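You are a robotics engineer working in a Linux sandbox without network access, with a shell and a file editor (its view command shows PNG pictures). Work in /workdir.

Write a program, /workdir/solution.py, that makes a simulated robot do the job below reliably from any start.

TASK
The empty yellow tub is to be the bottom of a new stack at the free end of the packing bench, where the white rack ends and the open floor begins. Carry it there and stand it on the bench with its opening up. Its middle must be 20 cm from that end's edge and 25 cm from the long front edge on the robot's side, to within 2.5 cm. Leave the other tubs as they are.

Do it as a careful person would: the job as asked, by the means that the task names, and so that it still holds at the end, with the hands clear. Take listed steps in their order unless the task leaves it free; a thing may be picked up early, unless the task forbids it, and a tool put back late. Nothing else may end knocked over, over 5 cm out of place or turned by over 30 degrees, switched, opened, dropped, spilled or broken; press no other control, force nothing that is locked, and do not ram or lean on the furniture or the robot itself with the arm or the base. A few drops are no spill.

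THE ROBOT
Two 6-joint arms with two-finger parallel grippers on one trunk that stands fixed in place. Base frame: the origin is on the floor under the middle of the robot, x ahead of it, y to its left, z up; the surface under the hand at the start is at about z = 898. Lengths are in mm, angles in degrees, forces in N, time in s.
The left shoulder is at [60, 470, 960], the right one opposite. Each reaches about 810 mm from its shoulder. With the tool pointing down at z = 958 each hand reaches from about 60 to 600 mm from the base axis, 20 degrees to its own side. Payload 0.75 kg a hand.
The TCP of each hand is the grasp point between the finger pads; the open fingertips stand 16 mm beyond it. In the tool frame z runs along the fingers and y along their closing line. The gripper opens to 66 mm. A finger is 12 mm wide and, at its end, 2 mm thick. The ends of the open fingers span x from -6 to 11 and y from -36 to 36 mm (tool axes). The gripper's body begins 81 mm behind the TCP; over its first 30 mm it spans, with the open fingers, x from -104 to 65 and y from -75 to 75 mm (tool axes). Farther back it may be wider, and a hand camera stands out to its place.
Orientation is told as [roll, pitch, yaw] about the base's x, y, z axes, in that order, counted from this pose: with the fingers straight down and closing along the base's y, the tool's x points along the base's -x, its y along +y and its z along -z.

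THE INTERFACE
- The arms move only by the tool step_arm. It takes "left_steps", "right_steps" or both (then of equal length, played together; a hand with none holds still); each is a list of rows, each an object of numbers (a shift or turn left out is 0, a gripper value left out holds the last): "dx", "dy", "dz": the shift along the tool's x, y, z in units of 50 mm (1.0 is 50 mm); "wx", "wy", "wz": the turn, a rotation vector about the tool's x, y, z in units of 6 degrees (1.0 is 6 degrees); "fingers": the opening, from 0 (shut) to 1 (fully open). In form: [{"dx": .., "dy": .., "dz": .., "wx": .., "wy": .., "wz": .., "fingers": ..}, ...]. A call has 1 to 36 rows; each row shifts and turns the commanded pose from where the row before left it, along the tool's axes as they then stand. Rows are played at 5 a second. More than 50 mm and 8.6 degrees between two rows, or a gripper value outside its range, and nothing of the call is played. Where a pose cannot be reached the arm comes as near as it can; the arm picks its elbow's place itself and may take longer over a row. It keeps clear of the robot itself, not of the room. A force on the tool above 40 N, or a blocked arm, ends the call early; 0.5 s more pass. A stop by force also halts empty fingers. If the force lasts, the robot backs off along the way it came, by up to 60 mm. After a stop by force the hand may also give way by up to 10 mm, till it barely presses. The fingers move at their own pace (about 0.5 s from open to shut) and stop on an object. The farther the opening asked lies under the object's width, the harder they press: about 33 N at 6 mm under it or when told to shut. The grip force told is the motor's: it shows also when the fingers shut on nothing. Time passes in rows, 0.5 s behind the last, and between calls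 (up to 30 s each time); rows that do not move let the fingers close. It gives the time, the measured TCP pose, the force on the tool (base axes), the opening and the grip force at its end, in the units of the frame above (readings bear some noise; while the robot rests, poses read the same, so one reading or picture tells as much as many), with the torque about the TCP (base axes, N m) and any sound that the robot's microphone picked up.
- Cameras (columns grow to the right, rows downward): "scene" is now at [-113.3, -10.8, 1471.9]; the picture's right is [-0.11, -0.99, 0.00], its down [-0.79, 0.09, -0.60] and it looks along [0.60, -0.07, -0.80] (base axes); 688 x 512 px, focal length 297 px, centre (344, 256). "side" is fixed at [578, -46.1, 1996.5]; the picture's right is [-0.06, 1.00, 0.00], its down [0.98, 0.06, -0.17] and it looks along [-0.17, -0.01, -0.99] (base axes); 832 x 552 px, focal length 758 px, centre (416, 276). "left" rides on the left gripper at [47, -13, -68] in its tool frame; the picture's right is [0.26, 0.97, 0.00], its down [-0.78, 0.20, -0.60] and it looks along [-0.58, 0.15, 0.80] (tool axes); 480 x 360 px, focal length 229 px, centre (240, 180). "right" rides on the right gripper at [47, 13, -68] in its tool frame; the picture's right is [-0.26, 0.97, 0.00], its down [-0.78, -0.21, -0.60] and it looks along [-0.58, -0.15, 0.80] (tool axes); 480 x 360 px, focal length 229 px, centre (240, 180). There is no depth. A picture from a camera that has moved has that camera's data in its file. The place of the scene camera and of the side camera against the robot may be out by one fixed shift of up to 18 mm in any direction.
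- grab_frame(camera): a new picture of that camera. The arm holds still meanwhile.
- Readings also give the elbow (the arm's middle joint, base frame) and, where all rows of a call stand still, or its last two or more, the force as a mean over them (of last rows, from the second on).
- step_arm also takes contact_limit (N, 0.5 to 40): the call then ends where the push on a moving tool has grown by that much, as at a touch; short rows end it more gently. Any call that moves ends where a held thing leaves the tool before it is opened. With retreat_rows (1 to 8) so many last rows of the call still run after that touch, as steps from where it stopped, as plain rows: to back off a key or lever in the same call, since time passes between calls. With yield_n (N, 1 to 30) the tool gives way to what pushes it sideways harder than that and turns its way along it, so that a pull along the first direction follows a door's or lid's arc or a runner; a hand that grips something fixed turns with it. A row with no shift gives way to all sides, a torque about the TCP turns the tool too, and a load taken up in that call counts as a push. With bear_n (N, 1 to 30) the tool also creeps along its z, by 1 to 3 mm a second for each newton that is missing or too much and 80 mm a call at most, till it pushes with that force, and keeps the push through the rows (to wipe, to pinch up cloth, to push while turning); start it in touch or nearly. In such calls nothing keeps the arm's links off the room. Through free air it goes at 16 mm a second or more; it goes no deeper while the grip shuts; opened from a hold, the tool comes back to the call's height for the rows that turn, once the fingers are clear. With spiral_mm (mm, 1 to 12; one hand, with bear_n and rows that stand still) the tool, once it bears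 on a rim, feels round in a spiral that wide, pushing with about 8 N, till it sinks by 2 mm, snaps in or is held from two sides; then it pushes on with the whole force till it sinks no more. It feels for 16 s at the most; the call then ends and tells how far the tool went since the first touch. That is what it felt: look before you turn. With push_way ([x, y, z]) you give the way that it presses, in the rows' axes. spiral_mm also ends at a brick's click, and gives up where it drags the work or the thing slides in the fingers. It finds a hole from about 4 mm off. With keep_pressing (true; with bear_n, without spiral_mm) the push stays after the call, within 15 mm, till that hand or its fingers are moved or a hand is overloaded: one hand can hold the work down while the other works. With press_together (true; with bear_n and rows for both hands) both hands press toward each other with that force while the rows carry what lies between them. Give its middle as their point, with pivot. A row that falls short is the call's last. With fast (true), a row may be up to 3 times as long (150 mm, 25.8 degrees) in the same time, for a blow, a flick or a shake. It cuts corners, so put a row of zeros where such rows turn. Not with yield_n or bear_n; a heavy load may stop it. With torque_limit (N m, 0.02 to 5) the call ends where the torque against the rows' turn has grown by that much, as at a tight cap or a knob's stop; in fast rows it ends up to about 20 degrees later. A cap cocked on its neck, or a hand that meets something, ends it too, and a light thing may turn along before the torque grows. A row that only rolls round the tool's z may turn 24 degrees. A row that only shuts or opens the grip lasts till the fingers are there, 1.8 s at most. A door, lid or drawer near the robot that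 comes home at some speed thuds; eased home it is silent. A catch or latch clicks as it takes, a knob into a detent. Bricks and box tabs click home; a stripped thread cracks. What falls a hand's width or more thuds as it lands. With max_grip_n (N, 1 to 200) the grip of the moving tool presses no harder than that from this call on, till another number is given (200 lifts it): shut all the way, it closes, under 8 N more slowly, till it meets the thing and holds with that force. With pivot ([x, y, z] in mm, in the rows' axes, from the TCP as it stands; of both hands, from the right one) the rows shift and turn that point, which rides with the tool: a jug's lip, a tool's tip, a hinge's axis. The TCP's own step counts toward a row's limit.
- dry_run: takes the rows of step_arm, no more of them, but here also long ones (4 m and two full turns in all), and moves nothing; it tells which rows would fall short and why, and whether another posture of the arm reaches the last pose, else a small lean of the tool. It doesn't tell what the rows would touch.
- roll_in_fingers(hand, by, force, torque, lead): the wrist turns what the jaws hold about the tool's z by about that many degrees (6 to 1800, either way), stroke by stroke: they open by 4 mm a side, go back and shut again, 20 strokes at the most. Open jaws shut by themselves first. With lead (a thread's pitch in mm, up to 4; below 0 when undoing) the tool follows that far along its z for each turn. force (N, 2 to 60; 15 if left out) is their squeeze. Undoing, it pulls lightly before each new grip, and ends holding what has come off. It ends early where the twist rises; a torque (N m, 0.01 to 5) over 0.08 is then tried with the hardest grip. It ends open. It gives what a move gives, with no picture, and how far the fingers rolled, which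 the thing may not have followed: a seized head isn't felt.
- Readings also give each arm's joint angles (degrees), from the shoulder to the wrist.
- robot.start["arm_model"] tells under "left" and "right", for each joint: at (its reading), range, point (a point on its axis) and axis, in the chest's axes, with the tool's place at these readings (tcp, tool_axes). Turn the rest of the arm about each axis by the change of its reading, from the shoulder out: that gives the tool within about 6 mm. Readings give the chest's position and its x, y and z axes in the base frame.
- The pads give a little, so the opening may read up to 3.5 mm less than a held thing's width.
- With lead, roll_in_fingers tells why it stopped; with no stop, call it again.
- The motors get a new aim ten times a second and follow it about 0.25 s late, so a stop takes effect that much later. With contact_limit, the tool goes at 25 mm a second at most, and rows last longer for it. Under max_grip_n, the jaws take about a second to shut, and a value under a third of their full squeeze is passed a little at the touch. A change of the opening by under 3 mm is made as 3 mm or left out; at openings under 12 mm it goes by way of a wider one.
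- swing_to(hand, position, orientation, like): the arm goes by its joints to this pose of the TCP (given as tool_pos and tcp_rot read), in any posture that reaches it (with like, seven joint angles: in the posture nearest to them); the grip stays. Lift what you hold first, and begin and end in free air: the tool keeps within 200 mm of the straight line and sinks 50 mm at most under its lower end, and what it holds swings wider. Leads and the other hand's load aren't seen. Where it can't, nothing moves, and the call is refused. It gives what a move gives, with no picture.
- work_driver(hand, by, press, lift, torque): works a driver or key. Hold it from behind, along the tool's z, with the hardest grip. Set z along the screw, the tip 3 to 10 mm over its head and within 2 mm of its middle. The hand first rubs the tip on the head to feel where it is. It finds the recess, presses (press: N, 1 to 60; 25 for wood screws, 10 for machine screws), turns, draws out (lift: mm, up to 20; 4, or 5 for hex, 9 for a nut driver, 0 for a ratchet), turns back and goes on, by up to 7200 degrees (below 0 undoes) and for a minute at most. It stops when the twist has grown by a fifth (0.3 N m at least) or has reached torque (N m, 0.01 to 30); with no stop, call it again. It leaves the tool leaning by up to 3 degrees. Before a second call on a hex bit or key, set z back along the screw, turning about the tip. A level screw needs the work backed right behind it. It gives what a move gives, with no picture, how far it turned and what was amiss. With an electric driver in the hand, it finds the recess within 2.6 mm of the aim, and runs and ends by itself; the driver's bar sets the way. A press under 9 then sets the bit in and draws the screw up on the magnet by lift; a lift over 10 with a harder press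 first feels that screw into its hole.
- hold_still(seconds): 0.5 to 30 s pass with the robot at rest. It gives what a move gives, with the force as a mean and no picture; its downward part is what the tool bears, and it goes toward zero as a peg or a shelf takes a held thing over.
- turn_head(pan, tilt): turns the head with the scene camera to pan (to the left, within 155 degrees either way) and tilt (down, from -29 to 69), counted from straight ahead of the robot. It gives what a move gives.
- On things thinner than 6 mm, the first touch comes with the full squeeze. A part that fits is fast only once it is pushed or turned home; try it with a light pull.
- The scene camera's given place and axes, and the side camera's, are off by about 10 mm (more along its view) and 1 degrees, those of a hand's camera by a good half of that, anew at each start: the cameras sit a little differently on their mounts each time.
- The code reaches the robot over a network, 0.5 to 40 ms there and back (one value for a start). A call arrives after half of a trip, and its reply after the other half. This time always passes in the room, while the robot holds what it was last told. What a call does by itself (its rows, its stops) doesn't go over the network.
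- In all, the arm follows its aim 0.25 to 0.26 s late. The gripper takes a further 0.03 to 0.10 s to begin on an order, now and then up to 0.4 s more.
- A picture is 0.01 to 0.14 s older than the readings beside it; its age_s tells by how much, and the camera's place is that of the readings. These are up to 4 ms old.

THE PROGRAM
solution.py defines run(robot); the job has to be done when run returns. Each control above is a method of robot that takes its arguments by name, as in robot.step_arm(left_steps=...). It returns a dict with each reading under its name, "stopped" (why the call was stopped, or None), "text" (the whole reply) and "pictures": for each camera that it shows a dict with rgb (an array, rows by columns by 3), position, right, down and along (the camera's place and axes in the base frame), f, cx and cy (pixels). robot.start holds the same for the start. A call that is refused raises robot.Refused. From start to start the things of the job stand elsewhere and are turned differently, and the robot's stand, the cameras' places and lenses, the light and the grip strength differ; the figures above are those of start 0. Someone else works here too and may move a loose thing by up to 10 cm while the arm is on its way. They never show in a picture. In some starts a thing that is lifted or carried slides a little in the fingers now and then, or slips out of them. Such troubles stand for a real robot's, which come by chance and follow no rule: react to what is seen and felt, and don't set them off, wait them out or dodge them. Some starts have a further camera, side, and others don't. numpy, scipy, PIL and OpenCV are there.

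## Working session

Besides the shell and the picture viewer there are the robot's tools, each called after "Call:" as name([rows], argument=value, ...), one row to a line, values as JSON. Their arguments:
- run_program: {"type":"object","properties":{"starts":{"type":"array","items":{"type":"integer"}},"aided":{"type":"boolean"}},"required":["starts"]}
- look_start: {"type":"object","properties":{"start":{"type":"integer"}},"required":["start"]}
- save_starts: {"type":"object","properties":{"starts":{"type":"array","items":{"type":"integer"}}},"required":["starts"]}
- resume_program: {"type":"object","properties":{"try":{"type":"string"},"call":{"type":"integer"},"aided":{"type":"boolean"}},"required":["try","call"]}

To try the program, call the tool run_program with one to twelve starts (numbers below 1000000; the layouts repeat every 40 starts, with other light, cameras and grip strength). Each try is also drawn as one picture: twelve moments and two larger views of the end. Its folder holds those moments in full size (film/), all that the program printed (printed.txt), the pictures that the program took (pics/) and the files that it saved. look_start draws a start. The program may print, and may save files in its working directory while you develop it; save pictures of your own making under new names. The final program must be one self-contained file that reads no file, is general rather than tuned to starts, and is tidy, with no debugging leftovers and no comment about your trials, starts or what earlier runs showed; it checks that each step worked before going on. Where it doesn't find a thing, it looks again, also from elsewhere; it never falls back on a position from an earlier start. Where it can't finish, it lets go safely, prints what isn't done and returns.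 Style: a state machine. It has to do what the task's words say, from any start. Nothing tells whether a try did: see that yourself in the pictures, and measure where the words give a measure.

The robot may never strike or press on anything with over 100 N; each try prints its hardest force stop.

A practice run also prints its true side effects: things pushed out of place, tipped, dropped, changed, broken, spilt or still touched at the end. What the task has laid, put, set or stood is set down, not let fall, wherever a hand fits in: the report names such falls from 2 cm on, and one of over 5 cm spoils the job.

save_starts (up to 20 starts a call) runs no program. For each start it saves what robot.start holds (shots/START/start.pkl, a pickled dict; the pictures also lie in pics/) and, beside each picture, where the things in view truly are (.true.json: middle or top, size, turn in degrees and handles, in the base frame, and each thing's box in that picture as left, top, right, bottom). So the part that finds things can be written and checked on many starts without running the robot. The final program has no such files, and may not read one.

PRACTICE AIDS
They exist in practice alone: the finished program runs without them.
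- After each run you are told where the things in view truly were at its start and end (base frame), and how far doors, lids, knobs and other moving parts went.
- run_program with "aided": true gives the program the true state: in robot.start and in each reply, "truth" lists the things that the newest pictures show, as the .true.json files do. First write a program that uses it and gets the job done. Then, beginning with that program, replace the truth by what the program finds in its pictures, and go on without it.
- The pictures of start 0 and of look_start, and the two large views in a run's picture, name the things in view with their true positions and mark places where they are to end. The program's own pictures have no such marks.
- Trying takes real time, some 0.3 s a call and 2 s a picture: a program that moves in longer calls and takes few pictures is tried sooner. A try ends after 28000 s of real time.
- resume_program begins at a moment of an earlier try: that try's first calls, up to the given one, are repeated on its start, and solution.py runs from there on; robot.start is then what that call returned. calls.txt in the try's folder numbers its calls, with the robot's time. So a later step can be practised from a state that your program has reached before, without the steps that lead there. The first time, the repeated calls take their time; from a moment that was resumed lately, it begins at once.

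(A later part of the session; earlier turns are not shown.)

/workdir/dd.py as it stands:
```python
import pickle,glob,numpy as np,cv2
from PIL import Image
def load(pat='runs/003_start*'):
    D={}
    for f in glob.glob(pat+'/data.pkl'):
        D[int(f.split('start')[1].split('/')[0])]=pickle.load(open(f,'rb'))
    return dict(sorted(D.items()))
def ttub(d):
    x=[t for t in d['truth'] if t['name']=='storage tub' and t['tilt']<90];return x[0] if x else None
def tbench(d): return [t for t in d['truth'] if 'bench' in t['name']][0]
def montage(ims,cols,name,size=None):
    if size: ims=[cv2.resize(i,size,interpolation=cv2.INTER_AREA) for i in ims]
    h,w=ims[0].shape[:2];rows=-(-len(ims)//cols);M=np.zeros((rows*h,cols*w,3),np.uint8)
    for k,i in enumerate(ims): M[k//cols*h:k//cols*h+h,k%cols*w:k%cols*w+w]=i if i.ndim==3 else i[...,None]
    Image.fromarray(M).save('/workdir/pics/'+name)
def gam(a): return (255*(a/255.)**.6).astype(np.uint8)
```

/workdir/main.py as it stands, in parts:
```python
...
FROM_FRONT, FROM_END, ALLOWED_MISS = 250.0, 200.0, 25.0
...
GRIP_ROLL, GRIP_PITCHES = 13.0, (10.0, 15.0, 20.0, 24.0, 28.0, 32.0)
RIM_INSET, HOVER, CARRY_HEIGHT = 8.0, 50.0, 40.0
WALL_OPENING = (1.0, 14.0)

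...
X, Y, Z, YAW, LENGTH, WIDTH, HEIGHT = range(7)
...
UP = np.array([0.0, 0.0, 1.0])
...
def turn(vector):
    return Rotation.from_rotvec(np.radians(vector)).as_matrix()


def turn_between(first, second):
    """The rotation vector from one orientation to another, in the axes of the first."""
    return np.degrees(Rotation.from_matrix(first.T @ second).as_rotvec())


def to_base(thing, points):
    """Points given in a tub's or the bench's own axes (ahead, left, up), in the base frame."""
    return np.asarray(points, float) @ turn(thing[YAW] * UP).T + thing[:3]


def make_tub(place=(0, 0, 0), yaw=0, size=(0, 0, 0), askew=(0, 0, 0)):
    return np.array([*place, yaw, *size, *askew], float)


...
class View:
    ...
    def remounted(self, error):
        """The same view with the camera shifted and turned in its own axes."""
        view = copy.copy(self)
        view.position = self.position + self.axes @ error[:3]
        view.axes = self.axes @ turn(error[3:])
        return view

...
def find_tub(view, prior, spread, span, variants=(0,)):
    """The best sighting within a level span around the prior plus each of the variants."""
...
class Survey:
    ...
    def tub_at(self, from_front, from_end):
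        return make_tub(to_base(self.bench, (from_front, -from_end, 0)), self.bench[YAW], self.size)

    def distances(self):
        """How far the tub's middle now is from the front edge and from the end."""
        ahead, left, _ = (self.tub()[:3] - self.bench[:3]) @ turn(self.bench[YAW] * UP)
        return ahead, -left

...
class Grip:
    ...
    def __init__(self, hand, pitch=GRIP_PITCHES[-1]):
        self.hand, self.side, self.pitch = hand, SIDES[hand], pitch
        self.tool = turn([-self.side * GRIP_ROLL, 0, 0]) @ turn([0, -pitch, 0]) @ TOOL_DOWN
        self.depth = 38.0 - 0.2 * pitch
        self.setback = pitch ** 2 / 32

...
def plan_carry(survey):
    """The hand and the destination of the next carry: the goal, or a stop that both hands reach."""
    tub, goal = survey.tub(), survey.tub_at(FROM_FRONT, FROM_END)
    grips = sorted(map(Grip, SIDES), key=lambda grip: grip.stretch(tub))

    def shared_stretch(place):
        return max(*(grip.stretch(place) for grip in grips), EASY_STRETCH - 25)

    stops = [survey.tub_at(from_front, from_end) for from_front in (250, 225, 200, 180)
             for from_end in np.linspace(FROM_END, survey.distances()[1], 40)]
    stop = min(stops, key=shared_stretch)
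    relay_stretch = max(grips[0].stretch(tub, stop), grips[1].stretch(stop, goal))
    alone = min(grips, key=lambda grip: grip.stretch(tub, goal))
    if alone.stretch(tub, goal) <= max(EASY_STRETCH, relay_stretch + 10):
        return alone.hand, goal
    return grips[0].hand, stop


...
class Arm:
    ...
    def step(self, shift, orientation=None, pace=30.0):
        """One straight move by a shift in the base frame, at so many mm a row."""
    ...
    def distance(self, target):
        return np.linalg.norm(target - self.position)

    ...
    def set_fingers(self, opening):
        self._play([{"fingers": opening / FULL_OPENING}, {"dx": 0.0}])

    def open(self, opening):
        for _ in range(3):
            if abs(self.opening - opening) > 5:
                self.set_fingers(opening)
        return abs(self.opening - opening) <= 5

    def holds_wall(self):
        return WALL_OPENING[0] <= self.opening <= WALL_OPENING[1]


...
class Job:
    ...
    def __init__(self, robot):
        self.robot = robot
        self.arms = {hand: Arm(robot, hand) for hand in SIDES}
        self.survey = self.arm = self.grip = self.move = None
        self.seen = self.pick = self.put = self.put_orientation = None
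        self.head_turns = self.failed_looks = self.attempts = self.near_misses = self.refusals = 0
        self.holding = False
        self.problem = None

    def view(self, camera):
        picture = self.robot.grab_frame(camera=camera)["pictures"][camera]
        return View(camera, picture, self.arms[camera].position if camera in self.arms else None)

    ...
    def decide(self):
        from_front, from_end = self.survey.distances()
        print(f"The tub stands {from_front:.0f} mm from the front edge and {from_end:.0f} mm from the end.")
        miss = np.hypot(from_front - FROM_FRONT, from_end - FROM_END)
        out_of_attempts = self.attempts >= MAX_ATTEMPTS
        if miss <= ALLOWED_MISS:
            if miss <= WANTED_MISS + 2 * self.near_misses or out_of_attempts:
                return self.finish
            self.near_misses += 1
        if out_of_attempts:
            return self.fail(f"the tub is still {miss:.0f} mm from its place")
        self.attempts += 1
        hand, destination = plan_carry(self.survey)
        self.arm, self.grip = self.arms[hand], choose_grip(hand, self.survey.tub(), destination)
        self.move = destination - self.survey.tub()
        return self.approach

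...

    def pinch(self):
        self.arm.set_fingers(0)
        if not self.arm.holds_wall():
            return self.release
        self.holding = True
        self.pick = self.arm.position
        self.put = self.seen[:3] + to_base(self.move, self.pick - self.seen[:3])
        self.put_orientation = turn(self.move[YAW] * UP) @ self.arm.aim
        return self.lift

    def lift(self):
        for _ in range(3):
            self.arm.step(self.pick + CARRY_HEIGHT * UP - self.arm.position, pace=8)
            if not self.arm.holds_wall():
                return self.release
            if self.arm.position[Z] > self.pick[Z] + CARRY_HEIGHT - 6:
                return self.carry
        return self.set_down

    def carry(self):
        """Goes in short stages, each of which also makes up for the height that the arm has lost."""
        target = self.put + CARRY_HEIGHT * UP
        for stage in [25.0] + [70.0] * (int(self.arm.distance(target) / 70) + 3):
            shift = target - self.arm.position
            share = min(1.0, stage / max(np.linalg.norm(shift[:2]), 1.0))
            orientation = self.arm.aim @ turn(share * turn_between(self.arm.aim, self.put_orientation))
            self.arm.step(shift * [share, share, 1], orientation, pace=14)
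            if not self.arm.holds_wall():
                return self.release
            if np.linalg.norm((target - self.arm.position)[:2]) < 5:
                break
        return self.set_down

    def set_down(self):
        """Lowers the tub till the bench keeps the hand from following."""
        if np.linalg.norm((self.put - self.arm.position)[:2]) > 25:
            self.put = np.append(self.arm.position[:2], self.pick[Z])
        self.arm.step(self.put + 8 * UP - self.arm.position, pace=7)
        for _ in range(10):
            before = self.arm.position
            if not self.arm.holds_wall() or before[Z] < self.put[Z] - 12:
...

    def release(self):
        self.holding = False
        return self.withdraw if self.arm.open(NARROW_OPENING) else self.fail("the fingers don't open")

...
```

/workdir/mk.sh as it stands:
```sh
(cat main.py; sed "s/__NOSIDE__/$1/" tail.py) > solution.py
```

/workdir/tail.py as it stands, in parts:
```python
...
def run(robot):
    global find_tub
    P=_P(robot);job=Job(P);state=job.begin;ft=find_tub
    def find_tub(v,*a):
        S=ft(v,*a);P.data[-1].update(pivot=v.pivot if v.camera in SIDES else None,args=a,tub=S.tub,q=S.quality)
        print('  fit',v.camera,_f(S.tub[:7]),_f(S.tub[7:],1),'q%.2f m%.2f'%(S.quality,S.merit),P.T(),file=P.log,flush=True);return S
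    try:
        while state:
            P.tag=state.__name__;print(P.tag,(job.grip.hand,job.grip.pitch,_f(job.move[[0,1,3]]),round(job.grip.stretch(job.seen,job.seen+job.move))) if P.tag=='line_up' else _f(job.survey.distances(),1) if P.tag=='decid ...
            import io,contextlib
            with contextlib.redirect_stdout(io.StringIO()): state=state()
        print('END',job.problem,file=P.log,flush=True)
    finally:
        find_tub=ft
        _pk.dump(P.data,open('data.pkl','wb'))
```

```bash
cd /workdir; for s in 17 4 19 3; do echo "== $s"; grep -v '^ ' runs/007_start$s/log.txt | tr '\n' ' '; echo; done; cut -c1-150 runs/007_start3/log.txt
```

```text
== 17
begin  clear_view  measure_bench  measure_tub  decide [277.4 624.4] approach  line_up ('right', 28.0, '[-90 307 0]', 554) straddle  pinch  lift  carry  set_down  release  withdraw  clear_view  measure_tub  decide [185.2 320.8] approach  line_up ('left', 28.0, '[67 119 1]', 558) straddle  pinch  lift  carry  set_down  release  withdraw  clear_view  measure_tub  decide [249.1 211.5] approach  line_up ('left', 24.0, '[1 11 1]', 563) straddle  pinch  lift  carry  set_down  release  withdraw  clear_view  measure_tub  decide [249.6 210.3] approach  line_up ('left', 24.0, '[1 10 -0]', 562) straddle  pinch  lift  carry  set_down  release  withdraw  clear_view  measure_tub  decide [249.8 211.5] finish  END None 
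== 4
begin  clear_view  measure_bench  measure_tub  decide [230.1 675.4] approach  line_up ('right', 20.0, '[-34 390 0]', 559) straddle  pinch  lift  carry  set_down  release  withdraw  clear_view  measure_tub  decide [195.9 278.5] approach  line_up ('left', 20.0, '[53 79 1]', 555) straddle  pinch  lift  carry  set_down  release  withdraw  clear_view  measure_tub  decide [252.8 201.2] finish  END None 
== 19
begin  clear_view  measure_bench  measure_tub  decide [193.7 539.6] approach  line_up ('right', 28.0, '[2 263 0]', 555) straddle  pinch  lift  carry  set_down  release  withdraw  clear_view  measure_tub  decide [223.8 276.4] approach  line_up ('left', 10.0, '[18 79 1]', 544) clear_view  measure_tub  decide [194.3 327.3] approach  line_up ('left', 15.0, '[41 133 1]', 555) straddle  pinch  lift  carry  set_down  release  withdraw  clear_view  measure_tub  decide [254.0 220.7] approach  line_up ('left', 10.0, '[-6 20 -7]', 531) straddle  pinch  lift  carry  set_down  release  withdraw  clear_view  measure_tub  decide [253.3 209.5] approach  line_up ('left', 10.0, '[-4 9 -6]', 529) straddle  pinch  lift  carry  set_down  release  withdraw  clear_view  measure_tub  decide [253.6 202.4] finish  END None 
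== 3
begin  clear_view  measure_bench  measure_tub  decide [215.4 505.2] approach  line_up ('right', 20.0, '[-15 214 -0]', 557) straddle  pinch  lift  carry  set_down  release  withdraw  clear_view  measure_tub  decide [184.3 289.2] approach  line_up ('left', 32.0, '[74 83 1]', 551) clear_view  measure_tub  decide [154.4 362.5] approach  line_up ('right', 20.0, '[33 81 1]', 564) straddle  pinch  lift  carry  set_down  release  withdraw  clear_view  measure_tub  decide [180.0 277.3] approach  line_up ('left', 32.0, '[77 70 -0]', 551) straddle  pinch  lift  carry  set_down  release  withdraw  clear_view  measure_tub  decide [250.4 211.1] approach  line_up ('left', 32.0, '[1 11 2]', 556) straddle  pinch  lift  carry  set_down  release  withdraw  clear_view  measure_tub  decide [248.9 209.5] finish  END None 
begin 
clear_view 
  l 5.4 [247 562 1147] F14 op 66.1 [527 -220 966 -5 0]  
  r 6.3 [294 -747 1106] F19 op 66.1 [527 -220 966 -5 0]  
  r 8.0 [256 -561 1148] F15 op 66.1 [527 -220 966 -5 0]  
measure_bench 
measure_tub 
  fit scene [509 -211 905 -6 326 215 136] [0.0 0.3 0.0] q0.90 m1.69 [527 -220 966 -5 0]
  fit side [531 -213 910 -5 333 214 136] [-0.0 0.2 -0.0] q0.85 m1.73 [527 -220 966 -5 0]
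decide [215.4 505.2]
approach 
  r 13.9 [313 -248 1143] F14 op 66.1 [527 -220 966 -5 0]  
  fit right [514 -221 905 -5 334 214 139] [-0.6 1.4 -3.9] q0.76 m1.40 [527 -220 966 -5 0]
line_up ('right', 20.0, '[-15 214 -0]', 557)
  r 16.3 [473 -325 1092] F18 op 66.1 [527 -220 966 -5 0]  
  fit right [515 -222 908 -5 334 215 139] [-0.4 2.0 -3.6] q0.88 m1.59 [527 -220 966 -5 0]
  r 17.4 [477 -328 1092] F18 op 66.1 [527 -220 966 -5 0]  
  fit right [515 -222 908 -5 334 215 139] [-0.4 1.9 -3.6] q0.90 m1.60 [527 -220 966 -5 0]
straddle 
  r 18.6 [477 -328 1092] F15 op 46.1 [527 -220 966 -5 0]  
  r 21.1 [510 -315 1022] F8 op 46.1 [527 -220 966 -5 0]  
  r 22.2 [507 -313 1012] F8 op 46.1 [527 -220 966 -5 0]  
pinch 
  r 23.3 [506 -314 1011] F8 op 4.9 [526 -217 966 -5 0]  
lift 
  r 25.2 [506 -314 1039] F16 op 4.9 [524 -219 992 -5 2]  
  r 26.3 [506 -313 1052] F18 op 4.9 [525 -218 1004 -5 2]  
carry 
  r 27.4 [503 -291 1054] F20 op 4.9 [522 -196 1006 -5 1]  
  r 29.3 [500 -220 1052] F24 op 4.9 [520 -126 1004 -5 2]  
  r 31.2 [494 -149 1048] F26 op 4.9 [515 -57 999 -5 2]  
  r 32.8 [491 -100 1050] F31 op 4.9 [512 -9 1000 -5 2]  
set_down 
  r 34.5 [492 -99 1021] F10 op 4.9 [514 -7 972 -5 2]  
  r 35.6 [493 -98 1013] F22 op 4.9 [515 -5 966 -6 0]  
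  r 36.7 [491 -99 1012] F27 op 4.9 [514 -5 966 -6 0]  
release 
  r 37.8 [490 -100 1008] F15 op 45.5 [514 -5 966 -6 0]  
withdraw 
  r 40.1 [447 -122 1103] F10 op 45.5 [514 -5 966 -6 0]  
clear_view 
  r 43.4 [248 -565 1175] F11 op 45.5 [514 -5 966 -6 0]  
  r 44.5 [248 -566 1175] F11 op 65.5 [514 -5 966 -6 0]  
measure_tub 
  fit scene [508 4 897 -6 330 216 138] [0.1 -0.0 -0.0] q0.96 m1.84 [514 -5 966 -6 0]
  fit side [524 6 893 -6 335 211 137] [-0.1 -0.2 -0.0] q0.80 m1.62 [514 -5 966 -6 0]
decide [184.3 289.2]
approach 
  l 48.9 [306 70 1149] F17 op 66.1 [514 -5 966 -6 0]  
  fit left [514 -8 903 -6 334 213 136] [0.3 0.7 3.5] q0.91 m1.74 [514 -5 966 -6 0]
line_up ('left', 32.0, '[74 83 1]', 551)
  l 51.3 [466 105 1079] F15 op 66.1 [477 -75 966 -7 0]  
  fit left [514 -5 902 -6 334 213 136] [0.2 0.7 3.5] q0.09 m0.17 [477 -75 966 -7 0]
clear_view 
  l 52.3 [467 105 1108] F21 op 66.1 [477 -75 966 -7 0]  
  l 55.6 [250 560 1144] F10 op 66.1 [477 -75 966 -7 0]  
measure_tub 
  fit scene [464 -66 902 -6 332 214 136] [-0.0 0.2 -0.0] q0.97 m1.86 [477 -75 966 -7 0]
  fit side [485 -69 903 -7 331 215 136] [-0.1 0.0 0.0] q0.80 m1.66 [477 -75 966 -7 0]
decide [154.4 362.5]
approach 
  r 59.8 [263 -101 1136] F18 op 65.5 [477 -75 966 -7 0]  
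  fit right [464 -75 908 -7 334 214 136] [-1.0 0.6 -4.1] q0.87 m1.63 [477 -75 966 -7 0]
line_up ('right', 20.0, '[33 81 1]', 564)
  r 62.3 [422 -179 1092] F18 op 65.5 [477 -75 966 -7 0]  
  fit right [465 -75 911 -7 334 214 136] [-1.0 1.3 -3.9] q0.90 m1.58 [477 -75 966 -7 0]
  r 63.3 [423 -179 1092] F18 op 65.5 [477 -75 966 -7 0]  
  fit right [465 -75 911 -7 334 214 136] [-1.1 1.3 -4.0] q0.90 m1.58 [477 -75 966 -7 0]
straddle 
  r 64.5 [423 -179 1094] F19 op 45.5 [477 -75 966 -7 0]  
  r 67.0 [456 -168 1021] F7 op 45.5 [477 -75 966 -7 0]  
  r 67.9 [455 -168 1016] F8 op 45.5 [477 -75 966 -7 0]  
pinch 
  r 69.2 [455 -168 1015] F12 op 5.5 [478 -74 966 -7 0]  
lift 
  r 70.9 [453 -169 1040] F19 op 5.5 [474 -76 988 -6 2]  
  r 72.0 [454 -168 1060] F24 op 5.5 [476 -74 1008 -6 2]  
carry 
  r 73.2 [465 -145 1055] F25 op 5.5 [486 -52 1003 -6 2]  
  r 74.9 [492 -87 1052] F33 op 5.5 [511 6 999 -5 2]  
set_down 
  r 76.6 [493 -85 1018] F21 op 5.5 [513 9 967 -5 1]  
  r 77.7 [491 -86 1015] F28 op 5.5 [512 8 966 -6 0]  
  r 78.8 [490 -88 1015] F28 op 5.5 [511 7 966 -6 0]  
release 
  r 79.9 [488 -88 1013] F13 op 45.5 [511 7 966 -6 0]  
withdraw 
  r 82.2 [450 -112 1100] F9 op 45.5 [511 7 966 -6 0]  
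  r 83.3 [447 -114 1125] F15 op 45.5 [511 7 966 -6 0]  
clear_view 
  r 86.6 [250 -562 1168] F10 op 45.5 [511 7 966 -6 0]  
  r 87.7 [250 -562 1168] F8 op 66.1 [511 7 966 -6 0]  
measure_tub 
  fit scene [502 17 900 -6 330 215 136] [0.2 0.1 -0.0] q0.96 m1.85 [511 7 966 -6 0]
  fit side [515 16 895 -4 334 209 134] [-0.2 0.1 -0.0] q0.84 m1.72 [511 7 966 -6 0]
decide [180.0 277.3]
approach 
  l 91.9 [301 79 1149] F16 op 66.1 [511 7 966 -6 0]  
  fit left [511 5 904 -5 334 213 135] [-0.1 0.9 4.1] q0.93 m1.76 [511 7 966 -6 0]
line_up ('left', 32.0, '[77 70 -0]', 551)
  l 94.3 [459 113 1080] F15 op 66.1 [511 7 966 -6 0]  
  l 95.3 [463 117 1080] F14 op 66.1 [511 7 966 -6 0]  
  fit left [512 5 906 -5 334 213 135] [-0.4 1.6 4.3] q0.85 m1.53 [511 7 966 -6 0]
  l 96.3 [464 118 1081] F17 op 66.1 [511 7 966 -6 0]  
  fit left [511 3 905 -5 334 213 135] [0.0 1.0 3.4] q0.81 m1.49 [511 7 966 -6 0]
straddle 
  l 97.3 [464 118 1081] F8 op 46.1 [511 7 966 -6 0]  
  l 99.8 [502 97 1014] F19 op 46.1 [511 7 966 -6 0]  
pinch 
  l 101.1 [504 97 1014] F15 op 4.9 [511 -1 966 -6 0]  
lift 
  l 102.8 [504 98 1047] F22 op 4.9 [510 1 997 -6 1]  
  l 103.7 [504 98 1055] F23 op 4.9 [511 1 1006 -6 1]  
carry 
  l 104.8 [520 113 1055] F23 op 4.9 [526 16 1005 -7 1]  
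  l 106.8 [574 159 1052] F27 op 4.9 [579 61 1004 -7 1]  
  l 107.7 [582 167 1054] F27 op 4.9 [585 69 1004 -7 1]  
set_down 
  l 109.4 [582 168 1020] F9 op 4.9 [585 70 970 -7 2]  
  l 110.5 [583 167 1014] F15 op 5.2 [587 69 966 -7 0]  
  l 111.6 [583 167 1014] F24 op 5.2 [587 68 966 -7 0]  
release 
  l 112.7 [581 166 1010] F13 op 45.8 [587 68 966 -7 0]  
withdraw 
  l 115.2 [523 199 1102] F19 op 45.8 [587 68 966 -7 0]  
clear_view 
  l 118.3 [247 563 1156] F7 op 45.8 [587 68 966 -7 0]  
  l 119.4 [246 564 1156] F8 op 65.8 [587 68 966 -7 0]  
measure_tub 
  fit scene [575 80 904 -7 333 212 136] [0.4 0.1 -0.0] q0.96 m1.82 [587 68 966 -7 0]
  fit side [595 85 905 -7 332 214 136] [0.5 -0.0 -0.0] q0.85 m1.62 [587 68 966 -7 0]
decide [250.4 211.1]
approach 
  l 123.4 [362 149 1150] F15 op 65.8 [587 68 966 -7 0]  
  fit left [586 63 903 -8 333 214 135] [-0.5 1.4 3.2] q0.92 m1.72 [587 68 966 -7 0]
line_up ('left', 32.0, '[1 11 2]', 556)
  l 125.9 [542 176 1080] F18 op 65.8 [587 68 966 -7 0]  
  fit left [587 66 905 -8 333 214 135] [-0.4 1.9 2.9] q0.78 m1.44 [587 68 966 -7 0]
  l 126.9 [545 180 1082] F21 op 65.8 [587 68 966 -7 0]  
  fit left [587 64 907 -8 333 214 135] [-0.3 2.2 2.3] q0.90 m1.57 [587 68 966 -7 0]
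straddle 
  l 128.1 [545 180 1082] F11 op 45.8 [587 68 966 -7 0]  
  l 130.6 [582 157 1014] F21 op 45.8 [587 68 966 -7 0]  
pinch 
  l 131.9 [584 158 1013] F22 op 4.9 [587 59 966 -7 0]  
lift 
  l 133.8 [584 159 1050] F29 op 4.9 [586 62 1000 -8 1]  
carry 
  l 134.7 [584 166 1038] F24 op 4.9 [587 69 988 -6 3]  
set_down 
  l 136.0 [582 168 1020] F26 op 4.9 [586 70 971 -6 2]  
  l 137.1 [581 169 1017] F26 op 4.9 [585 71 969 -6 1]  
  l 138.2 [582 169 1013] F25 op 4.9 [586 70 966 -7 0]  
  l 139.4 [582 169 1013] F25 op 4.9 [586 71 966 -6 0]  
release 
  l 140.5 [581 169 1011] F9 op 45.8 [586 71 966 -6 0]  
withdraw 
  l 143.0 [521 202 1111] F18 op 45.8 [586 71 966 -6 0]  
clear_view 
  l 146.1 [245 563 1159] F11 op 45.8 [586 71 966 -6 0]  
  l 147.2 [244 563 1160] F8 op 65.8 [586 71 966 -6 0]  
measure_tub 
  fit scene [576 82 902 -6 333 213 136] [0.3 0.1 -0.0] q0.95 m1.82 [586 71 966 -6 0]
  fit side [594 88 904 -6 333 214 136] [0.5 -0.1 -0.0] q0.85 m1.64 [586 71 966 -6 0]
decide [248.9 209.5]
finish 
END None
```

View /workdir/runs/007_start3/film.png

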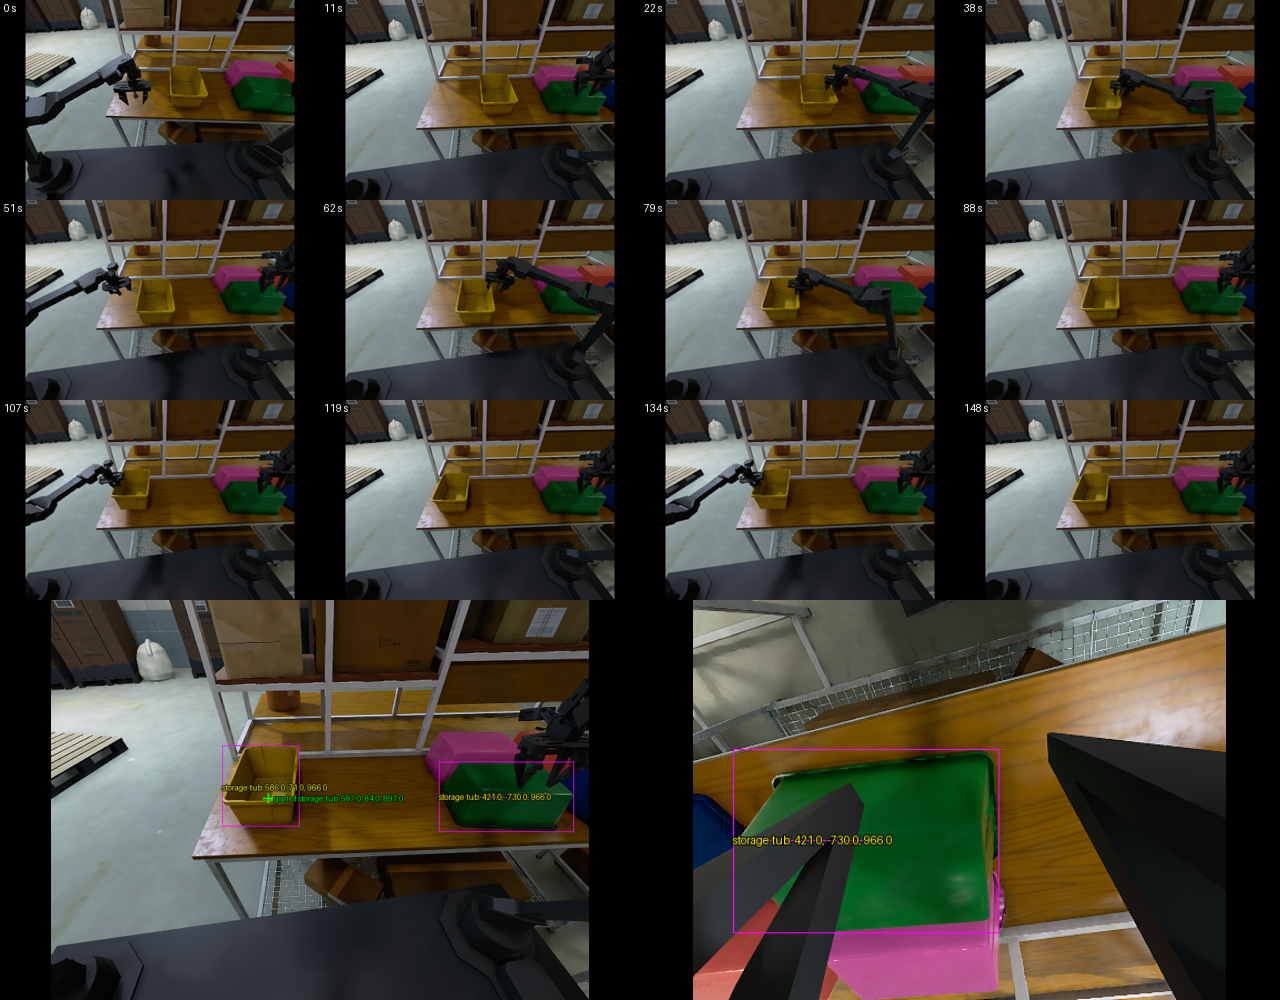

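```bash
cd /workdir && cat > lg.py <<'EOF'
import re,sys,glob,numpy as np
def vecs(l): return [np.array(list(map(float,m.split()))) for m in re.findall(r'\[([-\d. ]+)\]',l)]
for f in sorted(glob.glob(f'runs/{sys.argv[1]}_start*/log.txt')):
    L=open(f).read().split('\n');st=None;out=[];last=None;rows={};qs=[]
    print('==',f.split('/')[1])
    def flush():
        global rows,qs
        if 'approach' not in rows: return
        o=rows.get('hdr','(no line_up)')+' q'+' '.join(qs)
        try:
            if 'pinch' in rows:
                T=lambda l:vecs(l)[1];a=T(rows['straddle'][0]);b=T(rows['straddle'][-1]);c=T(rows['pinch'][-1])
                o+=f" str{(b-a)[:2].astype(int)} pinch{(c-b)[[0,1,3]].astype(int)} op{rows['pinch'][-1].split('op ')[1].split()[0]}"
                C=np.array([T(l) for l in rows['carry']]);o+=f" h{int(C[:,2].min()-a[2])}-{int(C[:,2].max()-a[2])} tilt{int(C[:,4].max())}"
                d=T(rows['set_down'][-1]);e=T(rows['withdraw'][-1]);o+=f" op{rows['set_down'][-1].split('op ')[1].split()[0]} dz{int(d[2]-a[2])} rel{(e-d)[:2].astype(int)}"
        except Exception as ex: o+=' !'+repr(ex)
        al=[l for k,v in rows.items() if k!='hdr' for l in v]
        o+=' F'+str(max(int(re.search(r' F(\d+)',l)[1]) for l in al))
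        ex=[l[-90:] for l in al if re.search('[a-z]{4}',l)]
        print('  ',o,*ex);rows={};qs=[]
    for l in L:
        if not l: continue
        if l[0]!=' ':
            st=l.split()[0]
            if st in('decide','END'): flush();print(l)
            if st=='line_up': rows['hdr']=l[8:].replace("'",'')
        elif l.startswith('  fit'): qs.append(l.split()[1][:2].replace('le','').replace('ri','')+re.search(r'q\d\.(\d+)',l)[1])
        else: rows.setdefault(st,[]).append(l)
EOF
python3 lg.py 007
```

```text
== 007_start17
decide [277.4 624.4]
   (right, 28.0, [-90 307 0], 554) qsc98 si94 90 90 91 sc98 si90 str[0 0] pinch[ 0 -2  0] op4.4 h24-49 tilt2 op4.2 dz0 rel[0 0] F30
decide [185.2 320.8]
   (left, 28.0, [67 119 1], 558) q91 81 82 sc98 si92 str[0 0] pinch[  0 -11   0] op5.3 h25-29 tilt4 op5.3 dz0 rel[0 0] F29
decide [249.1 211.5]
   (left, 24.0, [1 11 1], 563) q92 76 78 sc98 si92 str[0 0] pinch[  0 -11   0] op4.0 h27-27 tilt2 op4.0 dz0 rel[0 0] F29
decide [249.6 210.3]
   (left, 24.0, [1 10 -0], 562) q93 71 74 sc97 si93 str[0 0] pinch[  0 -12   0] op4.6 h28-28 tilt2 op4.6 dz0 rel[0 0] F28
decide [249.8 211.5]
END None
== 007_start19
decide [193.7 539.6]
   (right, 28.0, [2 263 0], 555) qsc95 84 89 80 sc96 str[0 0] pinch[ 1  1 -1] op2.9 h36-56 tilt3 op2.9 dz2 rel[ 0 -1] F31
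decide [223.8 276.4]
   (left, 10.0, [18 79 1], 544) q87 11 sc95 F26
decide [194.3 327.3]
   (left, 15.0, [41 133 1], 555) q90 82 81 sc94 str[0 0] pinch[ 4 -5  2] op2.2 h25-50 tilt5 op2.6 dz15 rel[  2 -12] F31
decide [254.0 220.7]
   (left, 10.0, [-6 20 -7], 531) q76 87 88 sc92 str[0 0] pinch[ 5 -1  3] op2.2 h37-42 tilt5 op2.2 dz14 rel[ 4 -9] F28
decide [253.3 209.5]
   (left, 10.0, [-4 9 -6], 529) q80 86 86 sc94 str[0 0] pinch[ 4 -1  2] op2.2 h43-43 tilt5 op2.6 dz7 rel[ 1 -1] F25
decide [253.6 202.4]
END None
== 007_start3
decide [215.4 505.2]
   (right, 20.0, [-15 214 -0], 557) qsc90 si85 76 88 90 sc96 si80 str[0 0] pinch[-1  3  0] op4.9 h33-40 tilt2 op4.9 dz0 rel[0 0] F31
decide [184.3 289.2]
   (left, 32.0, [74 83 1], 551) q91 09 sc97 si80 F21
decide [154.4 362.5]
   (right, 20.0, [33 81 1], 564) q87 90 90 sc96 si84 str[0 0] pinch[1 1 0] op5.5 h33-37 tilt2 op5.5 dz0 rel[0 0] F33
decide [180.0 277.3]
   (left, 32.0, [77 70 -0], 551) q93 85 81 sc96 si85 str[0 0] pinch[ 0 -8  0] op4.9 h38-39 tilt1 op5.2 dz0 rel[0 0] F27
decide [250.4 211.1]
   (left, 32.0, [1 11 2], 556) q92 78 90 sc95 si85 str[0 0] pinch[ 0 -9  0] op4.9 h22-22 tilt3 op4.9 dz0 rel[0 0] F29
decide [248.9 209.5]
END None
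== 007_start4
decide [230.1 675.4]
   (right, 20.0, [-34 390 0], 559) qsc97 si88 94 77 74 sc98 si84 str[0 0] pinch[ 3  2 -2] op2.8 h35-47 tilt4 op2.5 dz2 rel[ 0 -1] F33
decide [195.9 278.5]
   (left, 20.0, [53 79 1], 555) q95 87 89 sc98 si90 str[0 0] pinch[ 1 -3  1] op3.0 h30-35 tilt2 op3.0 dz4 rel[2 0] F30
decide [252.8 201.2]
END None
```

```bash
cd /workdir && awk '/decide \[194.3/,0' runs/007_start19/log.txt | cut -c1-120 | head -80
```

```text
decide [194.3 327.3]
approach 
  l 63.0 [260 -7 1156] F31 op 65.9 [460 -17 978 5 0]  
  fit left [456 -26 903 5 331 213 137] [0.3 4.7 0.6] q0.90 m1.70 [460 -17 978 5 0]
line_up ('left', 15.0, '[41 133 1]', 555)
  l 65.7 [425 82 1085] F6 op 65.9 [460 -17 978 5 0]  
  fit left [456 -26 903 5 331 213 137] [0.1 4.6 0.9] q0.82 m1.46 [460 -17 978 5 0]
  l 66.7 [425 82 1086] F20 op 65.9 [460 -17 978 5 0]  
  fit left [456 -26 903 5 331 213 137] [0.2 4.6 1.0] q0.81 m1.46 [460 -17 978 5 0]
straddle 
  l 68.0 [425 82 1086] F21 op 46.1 [460 -17 978 5 0]  
  l 70.5 [450 62 1013] F8 op 46.1 [460 -17 978 5 0]  
  l 71.7 [450 64 1003] F10 op 46.1 [460 -17 978 5 0]  
pinch 
  l 72.8 [451 65 1002] F15 op 2.2 [464 -22 985 7 5]  
lift 
  l 74.5 [450 68 1035] F26 op 2.2 [461 -20 1017 6 4]  
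  l 75.4 [451 66 1042] F28 op 2.2 [462 -22 1025 6 4]  
carry 
  l 76.6 [460 87 1023] F27 op 2.2 [471 -1 1003 6 4]  
  l 78.5 [482 154 1045] F24 op 2.2 [493 65 1028 6 4]  
  l 80.0 [489 198 1042] F23 op 2.2 [501 108 1025 7 5]  
set_down 
  l 81.8 [488 199 1014] F18 op 2.6 [502 109 992 8 4]  
  l 82.9 [490 198 1014] F11 op 2.6 [504 108 993 8 4]  
release 
  l 84.0 [490 198 1014] F6 op 46.1 [506 96 978 13 0]  
withdraw 
  l 86.1 [455 219 1103] F9 op 46.1 [506 96 978 13 0]  
clear_view 
  l 89.1 [248 564 1157] F9 op 46.1 [506 96 978 13 0]  
  l 90.2 [247 564 1157] F8 op 65.9 [506 96 978 13 0]  
measure_tub 
  fit scene [514 74 913 14 334 213 140] [-0.1 0.3 -0.0] q0.94 m1.80 [506 96 978 13 0]
decide [254.0 220.7]
approach 
  l 94.2 [348 84 1156] F28 op 65.9 [506 96 978 13 0]  
  fit left [508 93 900 13 332 212 138] [-0.5 3.8 0.4] q0.76 m1.51 [506 96 978 13 0]
line_up ('left', 10.0, '[-6 20 -7]', 531)
  l 96.7 [472 194 1081] F17 op 65.9 [506 96 978 13 0]  
  l 97.7 [472 195 1081] F16 op 65.9 [506 96 978 13 0]  
  fit left [507 94 899 13 332 212 138] [-0.6 3.5 0.9] q0.87 m1.56 [506 96 978 13 0]
  l 98.7 [471 197 1083] F18 op 65.9 [506 96 978 13 0]  
  fit left [507 94 899 13 332 212 138] [-0.7 3.5 0.8] q0.88 m1.57 [506 96 978 13 0]
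straddle 
  l 100.0 [470 198 1084] F20 op 46.1 [506 96 978 13 0]  
  l 102.5 [487 185 1019] F7 op 46.1 [506 96 978 13 0]  
  l 103.8 [488 183 1003] F7 op 46.1 [506 96 978 13 0]  
pinch 
  l 105.1 [488 183 1001] F4 op 2.2 [511 95 985 16 6]  
lift 
  l 106.9 [486 184 1028] F17 op 2.2 [507 95 1011 15 5]  
  l 108.0 [488 183 1046] F24 op 2.2 [508 94 1029 15 5]  
carry 
  l 109.1 [498 202 1035] F14 op 2.2 [505 111 1020 7 5]  
  l 110.0 [495 204 1031] F22 op 2.2 [503 113 1015 7 5]  
set_down 
  l 111.6 [491 206 1010] F22 op 2.2 [500 115 994 8 5]  
  l 112.7 [492 206 1008] F17 op 2.2 [501 114 992 8 5]  
release 
  l 113.8 [492 205 1008] F16 op 45.8 [505 105 978 12 0]  
withdraw 
  l 116.0 [468 225 1105] F10 op 45.8 [505 105 978 12 0]  
clear_view 
  l 118.9 [250 562 1159] F7 op 45.8 [505 105 978 12 0]  
  l 120.0 [250 563 1159] F5 op 65.9 [505 105 978 12 0]  
measure_tub 
  fit scene [511 83 912 13 334 213 139] [-0.2 0.4 -0.0] q0.92 m1.78 [505 105 978 12 0]
decide [253.3 209.5]
approach 
  l 124.0 [345 100 1156] F25 op 65.9 [505 105 978 12 0]  
  fit left [507 107 902 13 332 212 138] [-0.2 3.5 1.3] q0.80 m1.57 [505 105 978 12 0]
line_up ('left', 10.0, '[-4 9 -6]', 529)
  l 126.5 [469 205 1090] F10 op 65.9 [505 105 978 12 0]  
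  l 127.4 [472 211 1086] F8 op 65.9 [505 105 978 12 0]  
  fit left [506 106 900 13 332 212 138] [-0.4 3.0 1.7] q0.86 m1.55 [505 105 978 12 0]
  l 128.5 [472 211 1086] F12 op 65.9 [505 105 978 12 0]  
  fit left [506 106 900 13 332 212 138] [-0.4 3.0 1.6] q0.86 m1.55 [505 105 978 12 0]
straddle 
  l 129.7 [472 211 1086] F1 op 45.8 [505 105 978 12 0]  
```

```bash
cd /workdir && for s in 19 17 4; do awk '/^pinch/,/^release/' runs/007_start$s/log.txt | cut -c1-120 | head -17; echo; done; ls runs/007_start3/film; python3 -c "
from dd import *
import glob
f=sorted(glob.glob('runs/007_start3/film/*'))
ims=[np.array(Image.open(f[i]).convert('RGB')) for i in (3,8,10)];print(ims[0].shape)
montage([cv2.resize(gam(i[130:300,130:400]),None,fx=2.2,fy=2.2,interpolation=cv2.INTER_CUBIC) for i in ims],3,'a.png')"
```

```text
pinch 
  r 22.9 [482 -318 1006] F5 op 2.9 [481 -225 982 5 3]  
lift 
  r 24.9 [481 -318 1027] F13 op 2.9 [480 -224 1002 4 3]  
  r 26.2 [483 -318 1043] F13 op 2.9 [481 -223 1018 4 4]  
carry 
  r 27.3 [482 -296 1059] F19 op 2.9 [481 -202 1034 4 3]  
  r 29.2 [482 -226 1047] F20 op 2.9 [480 -132 1019 4 3]  
  r 31.2 [484 -156 1046] F23 op 2.9 [481 -62 1017 4 3]  
  r 33.1 [486 -86 1044] F28 op 2.9 [482 7 1014 4 3]  
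  r 34.4 [486 -55 1046] F31 op 2.9 [482 38 1015 5 3]  
set_down 
  r 36.2 [486 -52 1015] F16 op 2.9 [483 40 984 5 3]  
  r 37.3 [486 -54 1010] F27 op 2.9 [483 38 979 6 1]  
  r 38.4 [485 -55 1009] F27 op 2.9 [483 37 980 5 2]  
release 
pinch 

pinch 
  r 23.2 [601 -398 1017] F6 op 4.4 [609 -300 974 -1 1]  
lift 
  r 25.0 [598 -398 1044] F17 op 4.4 [606 -301 999 -1 1]  
  r 26.1 [601 -398 1064] F24 op 4.4 [609 -301 1020 -1 0]  
carry 
  r 27.3 [597 -373 1053] F12 op 4.4 [605 -277 1008 -1 1]  
  r 29.2 [579 -305 1044] F22 op 4.4 [586 -211 997 -1 2]  
  r 31.2 [555 -240 1059] F14 op 4.4 [563 -147 1011 -1 2]  
  r 33.1 [534 -173 1069] F26 op 4.4 [544 -81 1022 -1 2]  
  r 35.1 [514 -105 1056] F28 op 4.4 [526 -14 1009 -1 2]  
  r 36.2 [511 -91 1057] F30 op 4.4 [523 0 1010 -1 2]  
set_down 
  r 38.0 [512 -90 1024] F12 op 4.4 [524 1 976 -1 2]  
  r 39.1 [513 -89 1017] F25 op 4.4 [525 3 973 -2 0]  
  r 40.2 [512 -90 1017] F26 op 4.2 [525 2 973 -2 0]  
release 

pinch 
  r 23.5 [524 -480 986] F3 op 2.8 [532 -387 965 -2 3]  
lift 
  r 25.4 [521 -480 1009] F13 op 2.8 [527 -386 989 -1 4]  
  r 26.8 [524 -480 1027] F15 op 2.8 [530 -387 1006 -1 4]  
carry 
  r 27.9 [526 -456 1026] F21 op 2.8 [531 -363 1005 -1 4]  
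  r 29.8 [519 -387 1026] F18 op 2.8 [523 -293 1004 -1 4]  
  r 31.5 [508 -317 1032] F16 op 2.8 [511 -224 1008 -1 4]  
  r 33.4 [502 -249 1032] F22 op 2.8 [505 -156 1006 -1 3]  
  r 35.4 [498 -178 1026] F25 op 2.8 [500 -86 998 -1 4]  
  r 37.3 [492 -109 1025] F29 op 2.8 [493 -17 996 -1 4]  
  r 38.4 [492 -90 1026] F33 op 2.8 [493 1 996 0 4]  
set_down 
  r 40.1 [494 -87 998] F20 op 2.8 [496 3 968 -1 3]  
  r 41.2 [492 -88 991] F27 op 2.5 [496 2 962 -1 1]  
  r 42.4 [491 -90 991] F29 op 2.5 [496 1 963 -1 1]  

00_0s.png
01_11s.png
02_22s.png
03_38s.png
04_51s.png
05_62s.png
06_79s.png
07_88s.png
08_107s.png
09_119s.png
10_134s.png
11_148s.png
(400, 640, 3)
```

View /workdir/pics/a.png

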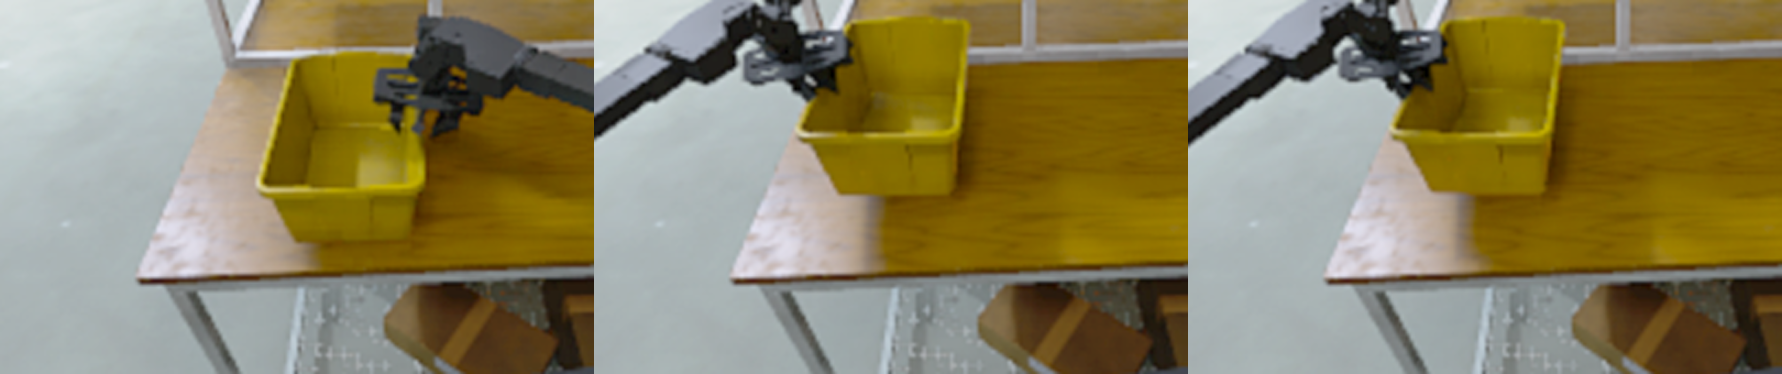

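```bash
cd /workdir && cp main.py main_v2.py && python3 - <<'EOF'
s=open('main.py').read()
def rep(a,b):
    global s
    assert s.count(a)==1,(a,s.count(a))
    s=s.replace(a,b)
rep("RIM_INSET, HOVER, CARRY_HEIGHT = 8.0, 50.0, 40.0","RIM_INSET, HOVER, CARRY_HEIGHT = 8.0, 50.0, 35.0")
rep("self.depth = 38.0 - 0.2 * pitch","self.depth = 35.0 - 0.1 * pitch")
rep('''    def distances(self):''','''    def goal(self):
        return self.tub_at(FROM_FRONT, FROM_END)

    def distances(self):''')
rep('''    """The hand and the destination of the next carry: the goal, or a stop that both hands reach."""
    tub, goal = survey.tub(), survey.tub_at(FROM_FRONT, FROM_END)''','''    """The hand for the next carry and, unless it can go all the way, a stop that both hands reach."""
    tub, goal = survey.tub(), survey.goal()''')
rep("        return alone.hand, goal\n","        return alone.hand, None\n")
rep('''        hand, destination = plan_carry(self.survey)
''','''        hand, stop = plan_carry(self.survey)
        destination, self.checks_left = (self.survey.goal(), 2) if stop is None else (stop, 0)
''')
rep("self.near_misses = self.refusals = 0","self.near_misses = self.checks_left = self.refusals = 0")
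a=s.index("    def pinch(self):");b=s.index("    def release(self):")
s=s[:a]+'''    def pinch(self):
        """Shuts on the wall. Past the rolled rim the jaws shut farther and need less roll to hold the tub level."""
        self.arm.set_fingers(0)
        if not self.arm.holds_wall():
            return self.release
        self.holding, self.pick = True, self.arm.position
        surplus_roll = np.interp(self.arm.opening, [2.0, 4.0], [5.0, 0.0])
        if surplus_roll > 1:
            self.arm.step(np.zeros(3), turn([self.grip.side * surplus_roll, 0, 0]) @ self.arm.aim)
        return self.lift

    def lift(self):
        self.put = self.seen[:3] + to_base(self.move, self.pick - self.seen[:3])
        self.put_orientation = turn(self.move[YAW] * UP) @ self.arm.aim
        for _ in range(3):
            self.arm.step(self.pick + CARRY_HEIGHT * UP - self.arm.position, pace=8)
            if not self.arm.holds_wall():
                return self.release
            if self.arm.position[Z] > self.pick[Z] + CARRY_HEIGHT - 6:
                return self.carry
        return self.set_down

    def carry(self):
        """Goes in short stages, each of which also makes up for the height that the arm has lost."""
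        target, opening = self.put + CARRY_HEIGHT * UP, self.arm.opening
        for stage in [25.0] + [70.0] * (int(self.arm.distance(target) / 70) + 3):
            shift = target - self.arm.position
            share = min(1.0, stage / max(np.linalg.norm(shift[:2]), 1.0))
            orientation = self.arm.aim @ turn(share * turn_between(self.arm.aim, self.put_orientation))
            self.arm.step(shift * [share, share, 1], orientation, pace=14)
            if not self.arm.holds_wall():
                return self.release
            slid_to_rim = self.arm.opening > max(opening + 2, RIM_OPENING)
            if slid_to_rim or np.linalg.norm((target - self.arm.position)[:2]) < 5:
                break
        return self.set_down

    def set_down(self):
        """Lowers the tub till the hand stalls, and the higher that is, the longer: the joints also stick."""
        if self.put is None or np.linalg.norm((self.put - self.arm.position)[:2]) > 25:
            self.put, self.checks_left = np.append(self.arm.position[:2], self.pick[Z]), 0
        self.arm.step(self.put + 8 * UP - self.arm.position, pace=7)
        stalls = 0
        for _ in range(12):
            before = self.arm.position
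            height = before[Z] - self.put[Z]
            if not self.arm.holds_wall():
                return self.release
            if height < -15 or stalls >= np.clip(height / 3, 1, 4):
                break
            self.arm.step(np.append(np.clip((self.put - before)[:2], -3, 3), -6), pace=4)
            stalls = stalls + 1 if before[Z] - self.arm.position[Z] < 2.5 else 0
        return self.check_place if self.checks_left else self.release

    def check_place(self):
        """Looks before letting go, since the jaws may have shifted the tub as they shut."""
        self.checks_left -= 1
        goal, spread = self.survey.goal(), make_tub((20, 20, 0.1), 5, (0.1, 0.1, 0.1), (0.01, 0.01, 0.01))
        sighting = find_tub(self.view("scene").remounted(self.survey.mounts["scene"]), goal, spread, 32)
        if sighting.quality < 0.55 or not 4 < np.linalg.norm((goal - sighting.tub)[:2]) < 45:
            return self.release
        self.seen, self.move, self.pick = self.seen + self.move, goal - sighting.tub, self.arm.position
        return self.lift

'''+s[b:]
rep("WALL_OPENING = (1.0, 14.0)","WALL_OPENING, RIM_OPENING = (0.9, 14.0), 9.0")
rep("        self.holding, self.pick = True, self.arm.position\n","        self.holding = True\n        self.pick = self.put = self.arm.position\n")
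rep("self.put is None or ","")
open('main.py','w').write(s)
t=open('tail.py').read()
t=t.replace("        print('END',job.problem","        for a in job.arms.values(): a.set_fingers(0)\n        print('END',[a.opening for a in job.arms.values()],job.problem")
open('tail.py','w').write(t)
l=open('lg.py').read()
l=l.replace("            if st=='line_up'","            if st=='check_place': qs.append('CHECK')\n            if st=='lift': qs.append('^')\n            if st=='line_up'")
open('lg.py','w').write(l)
EOF
sh mk.sh False
```

```text
(no output)
```

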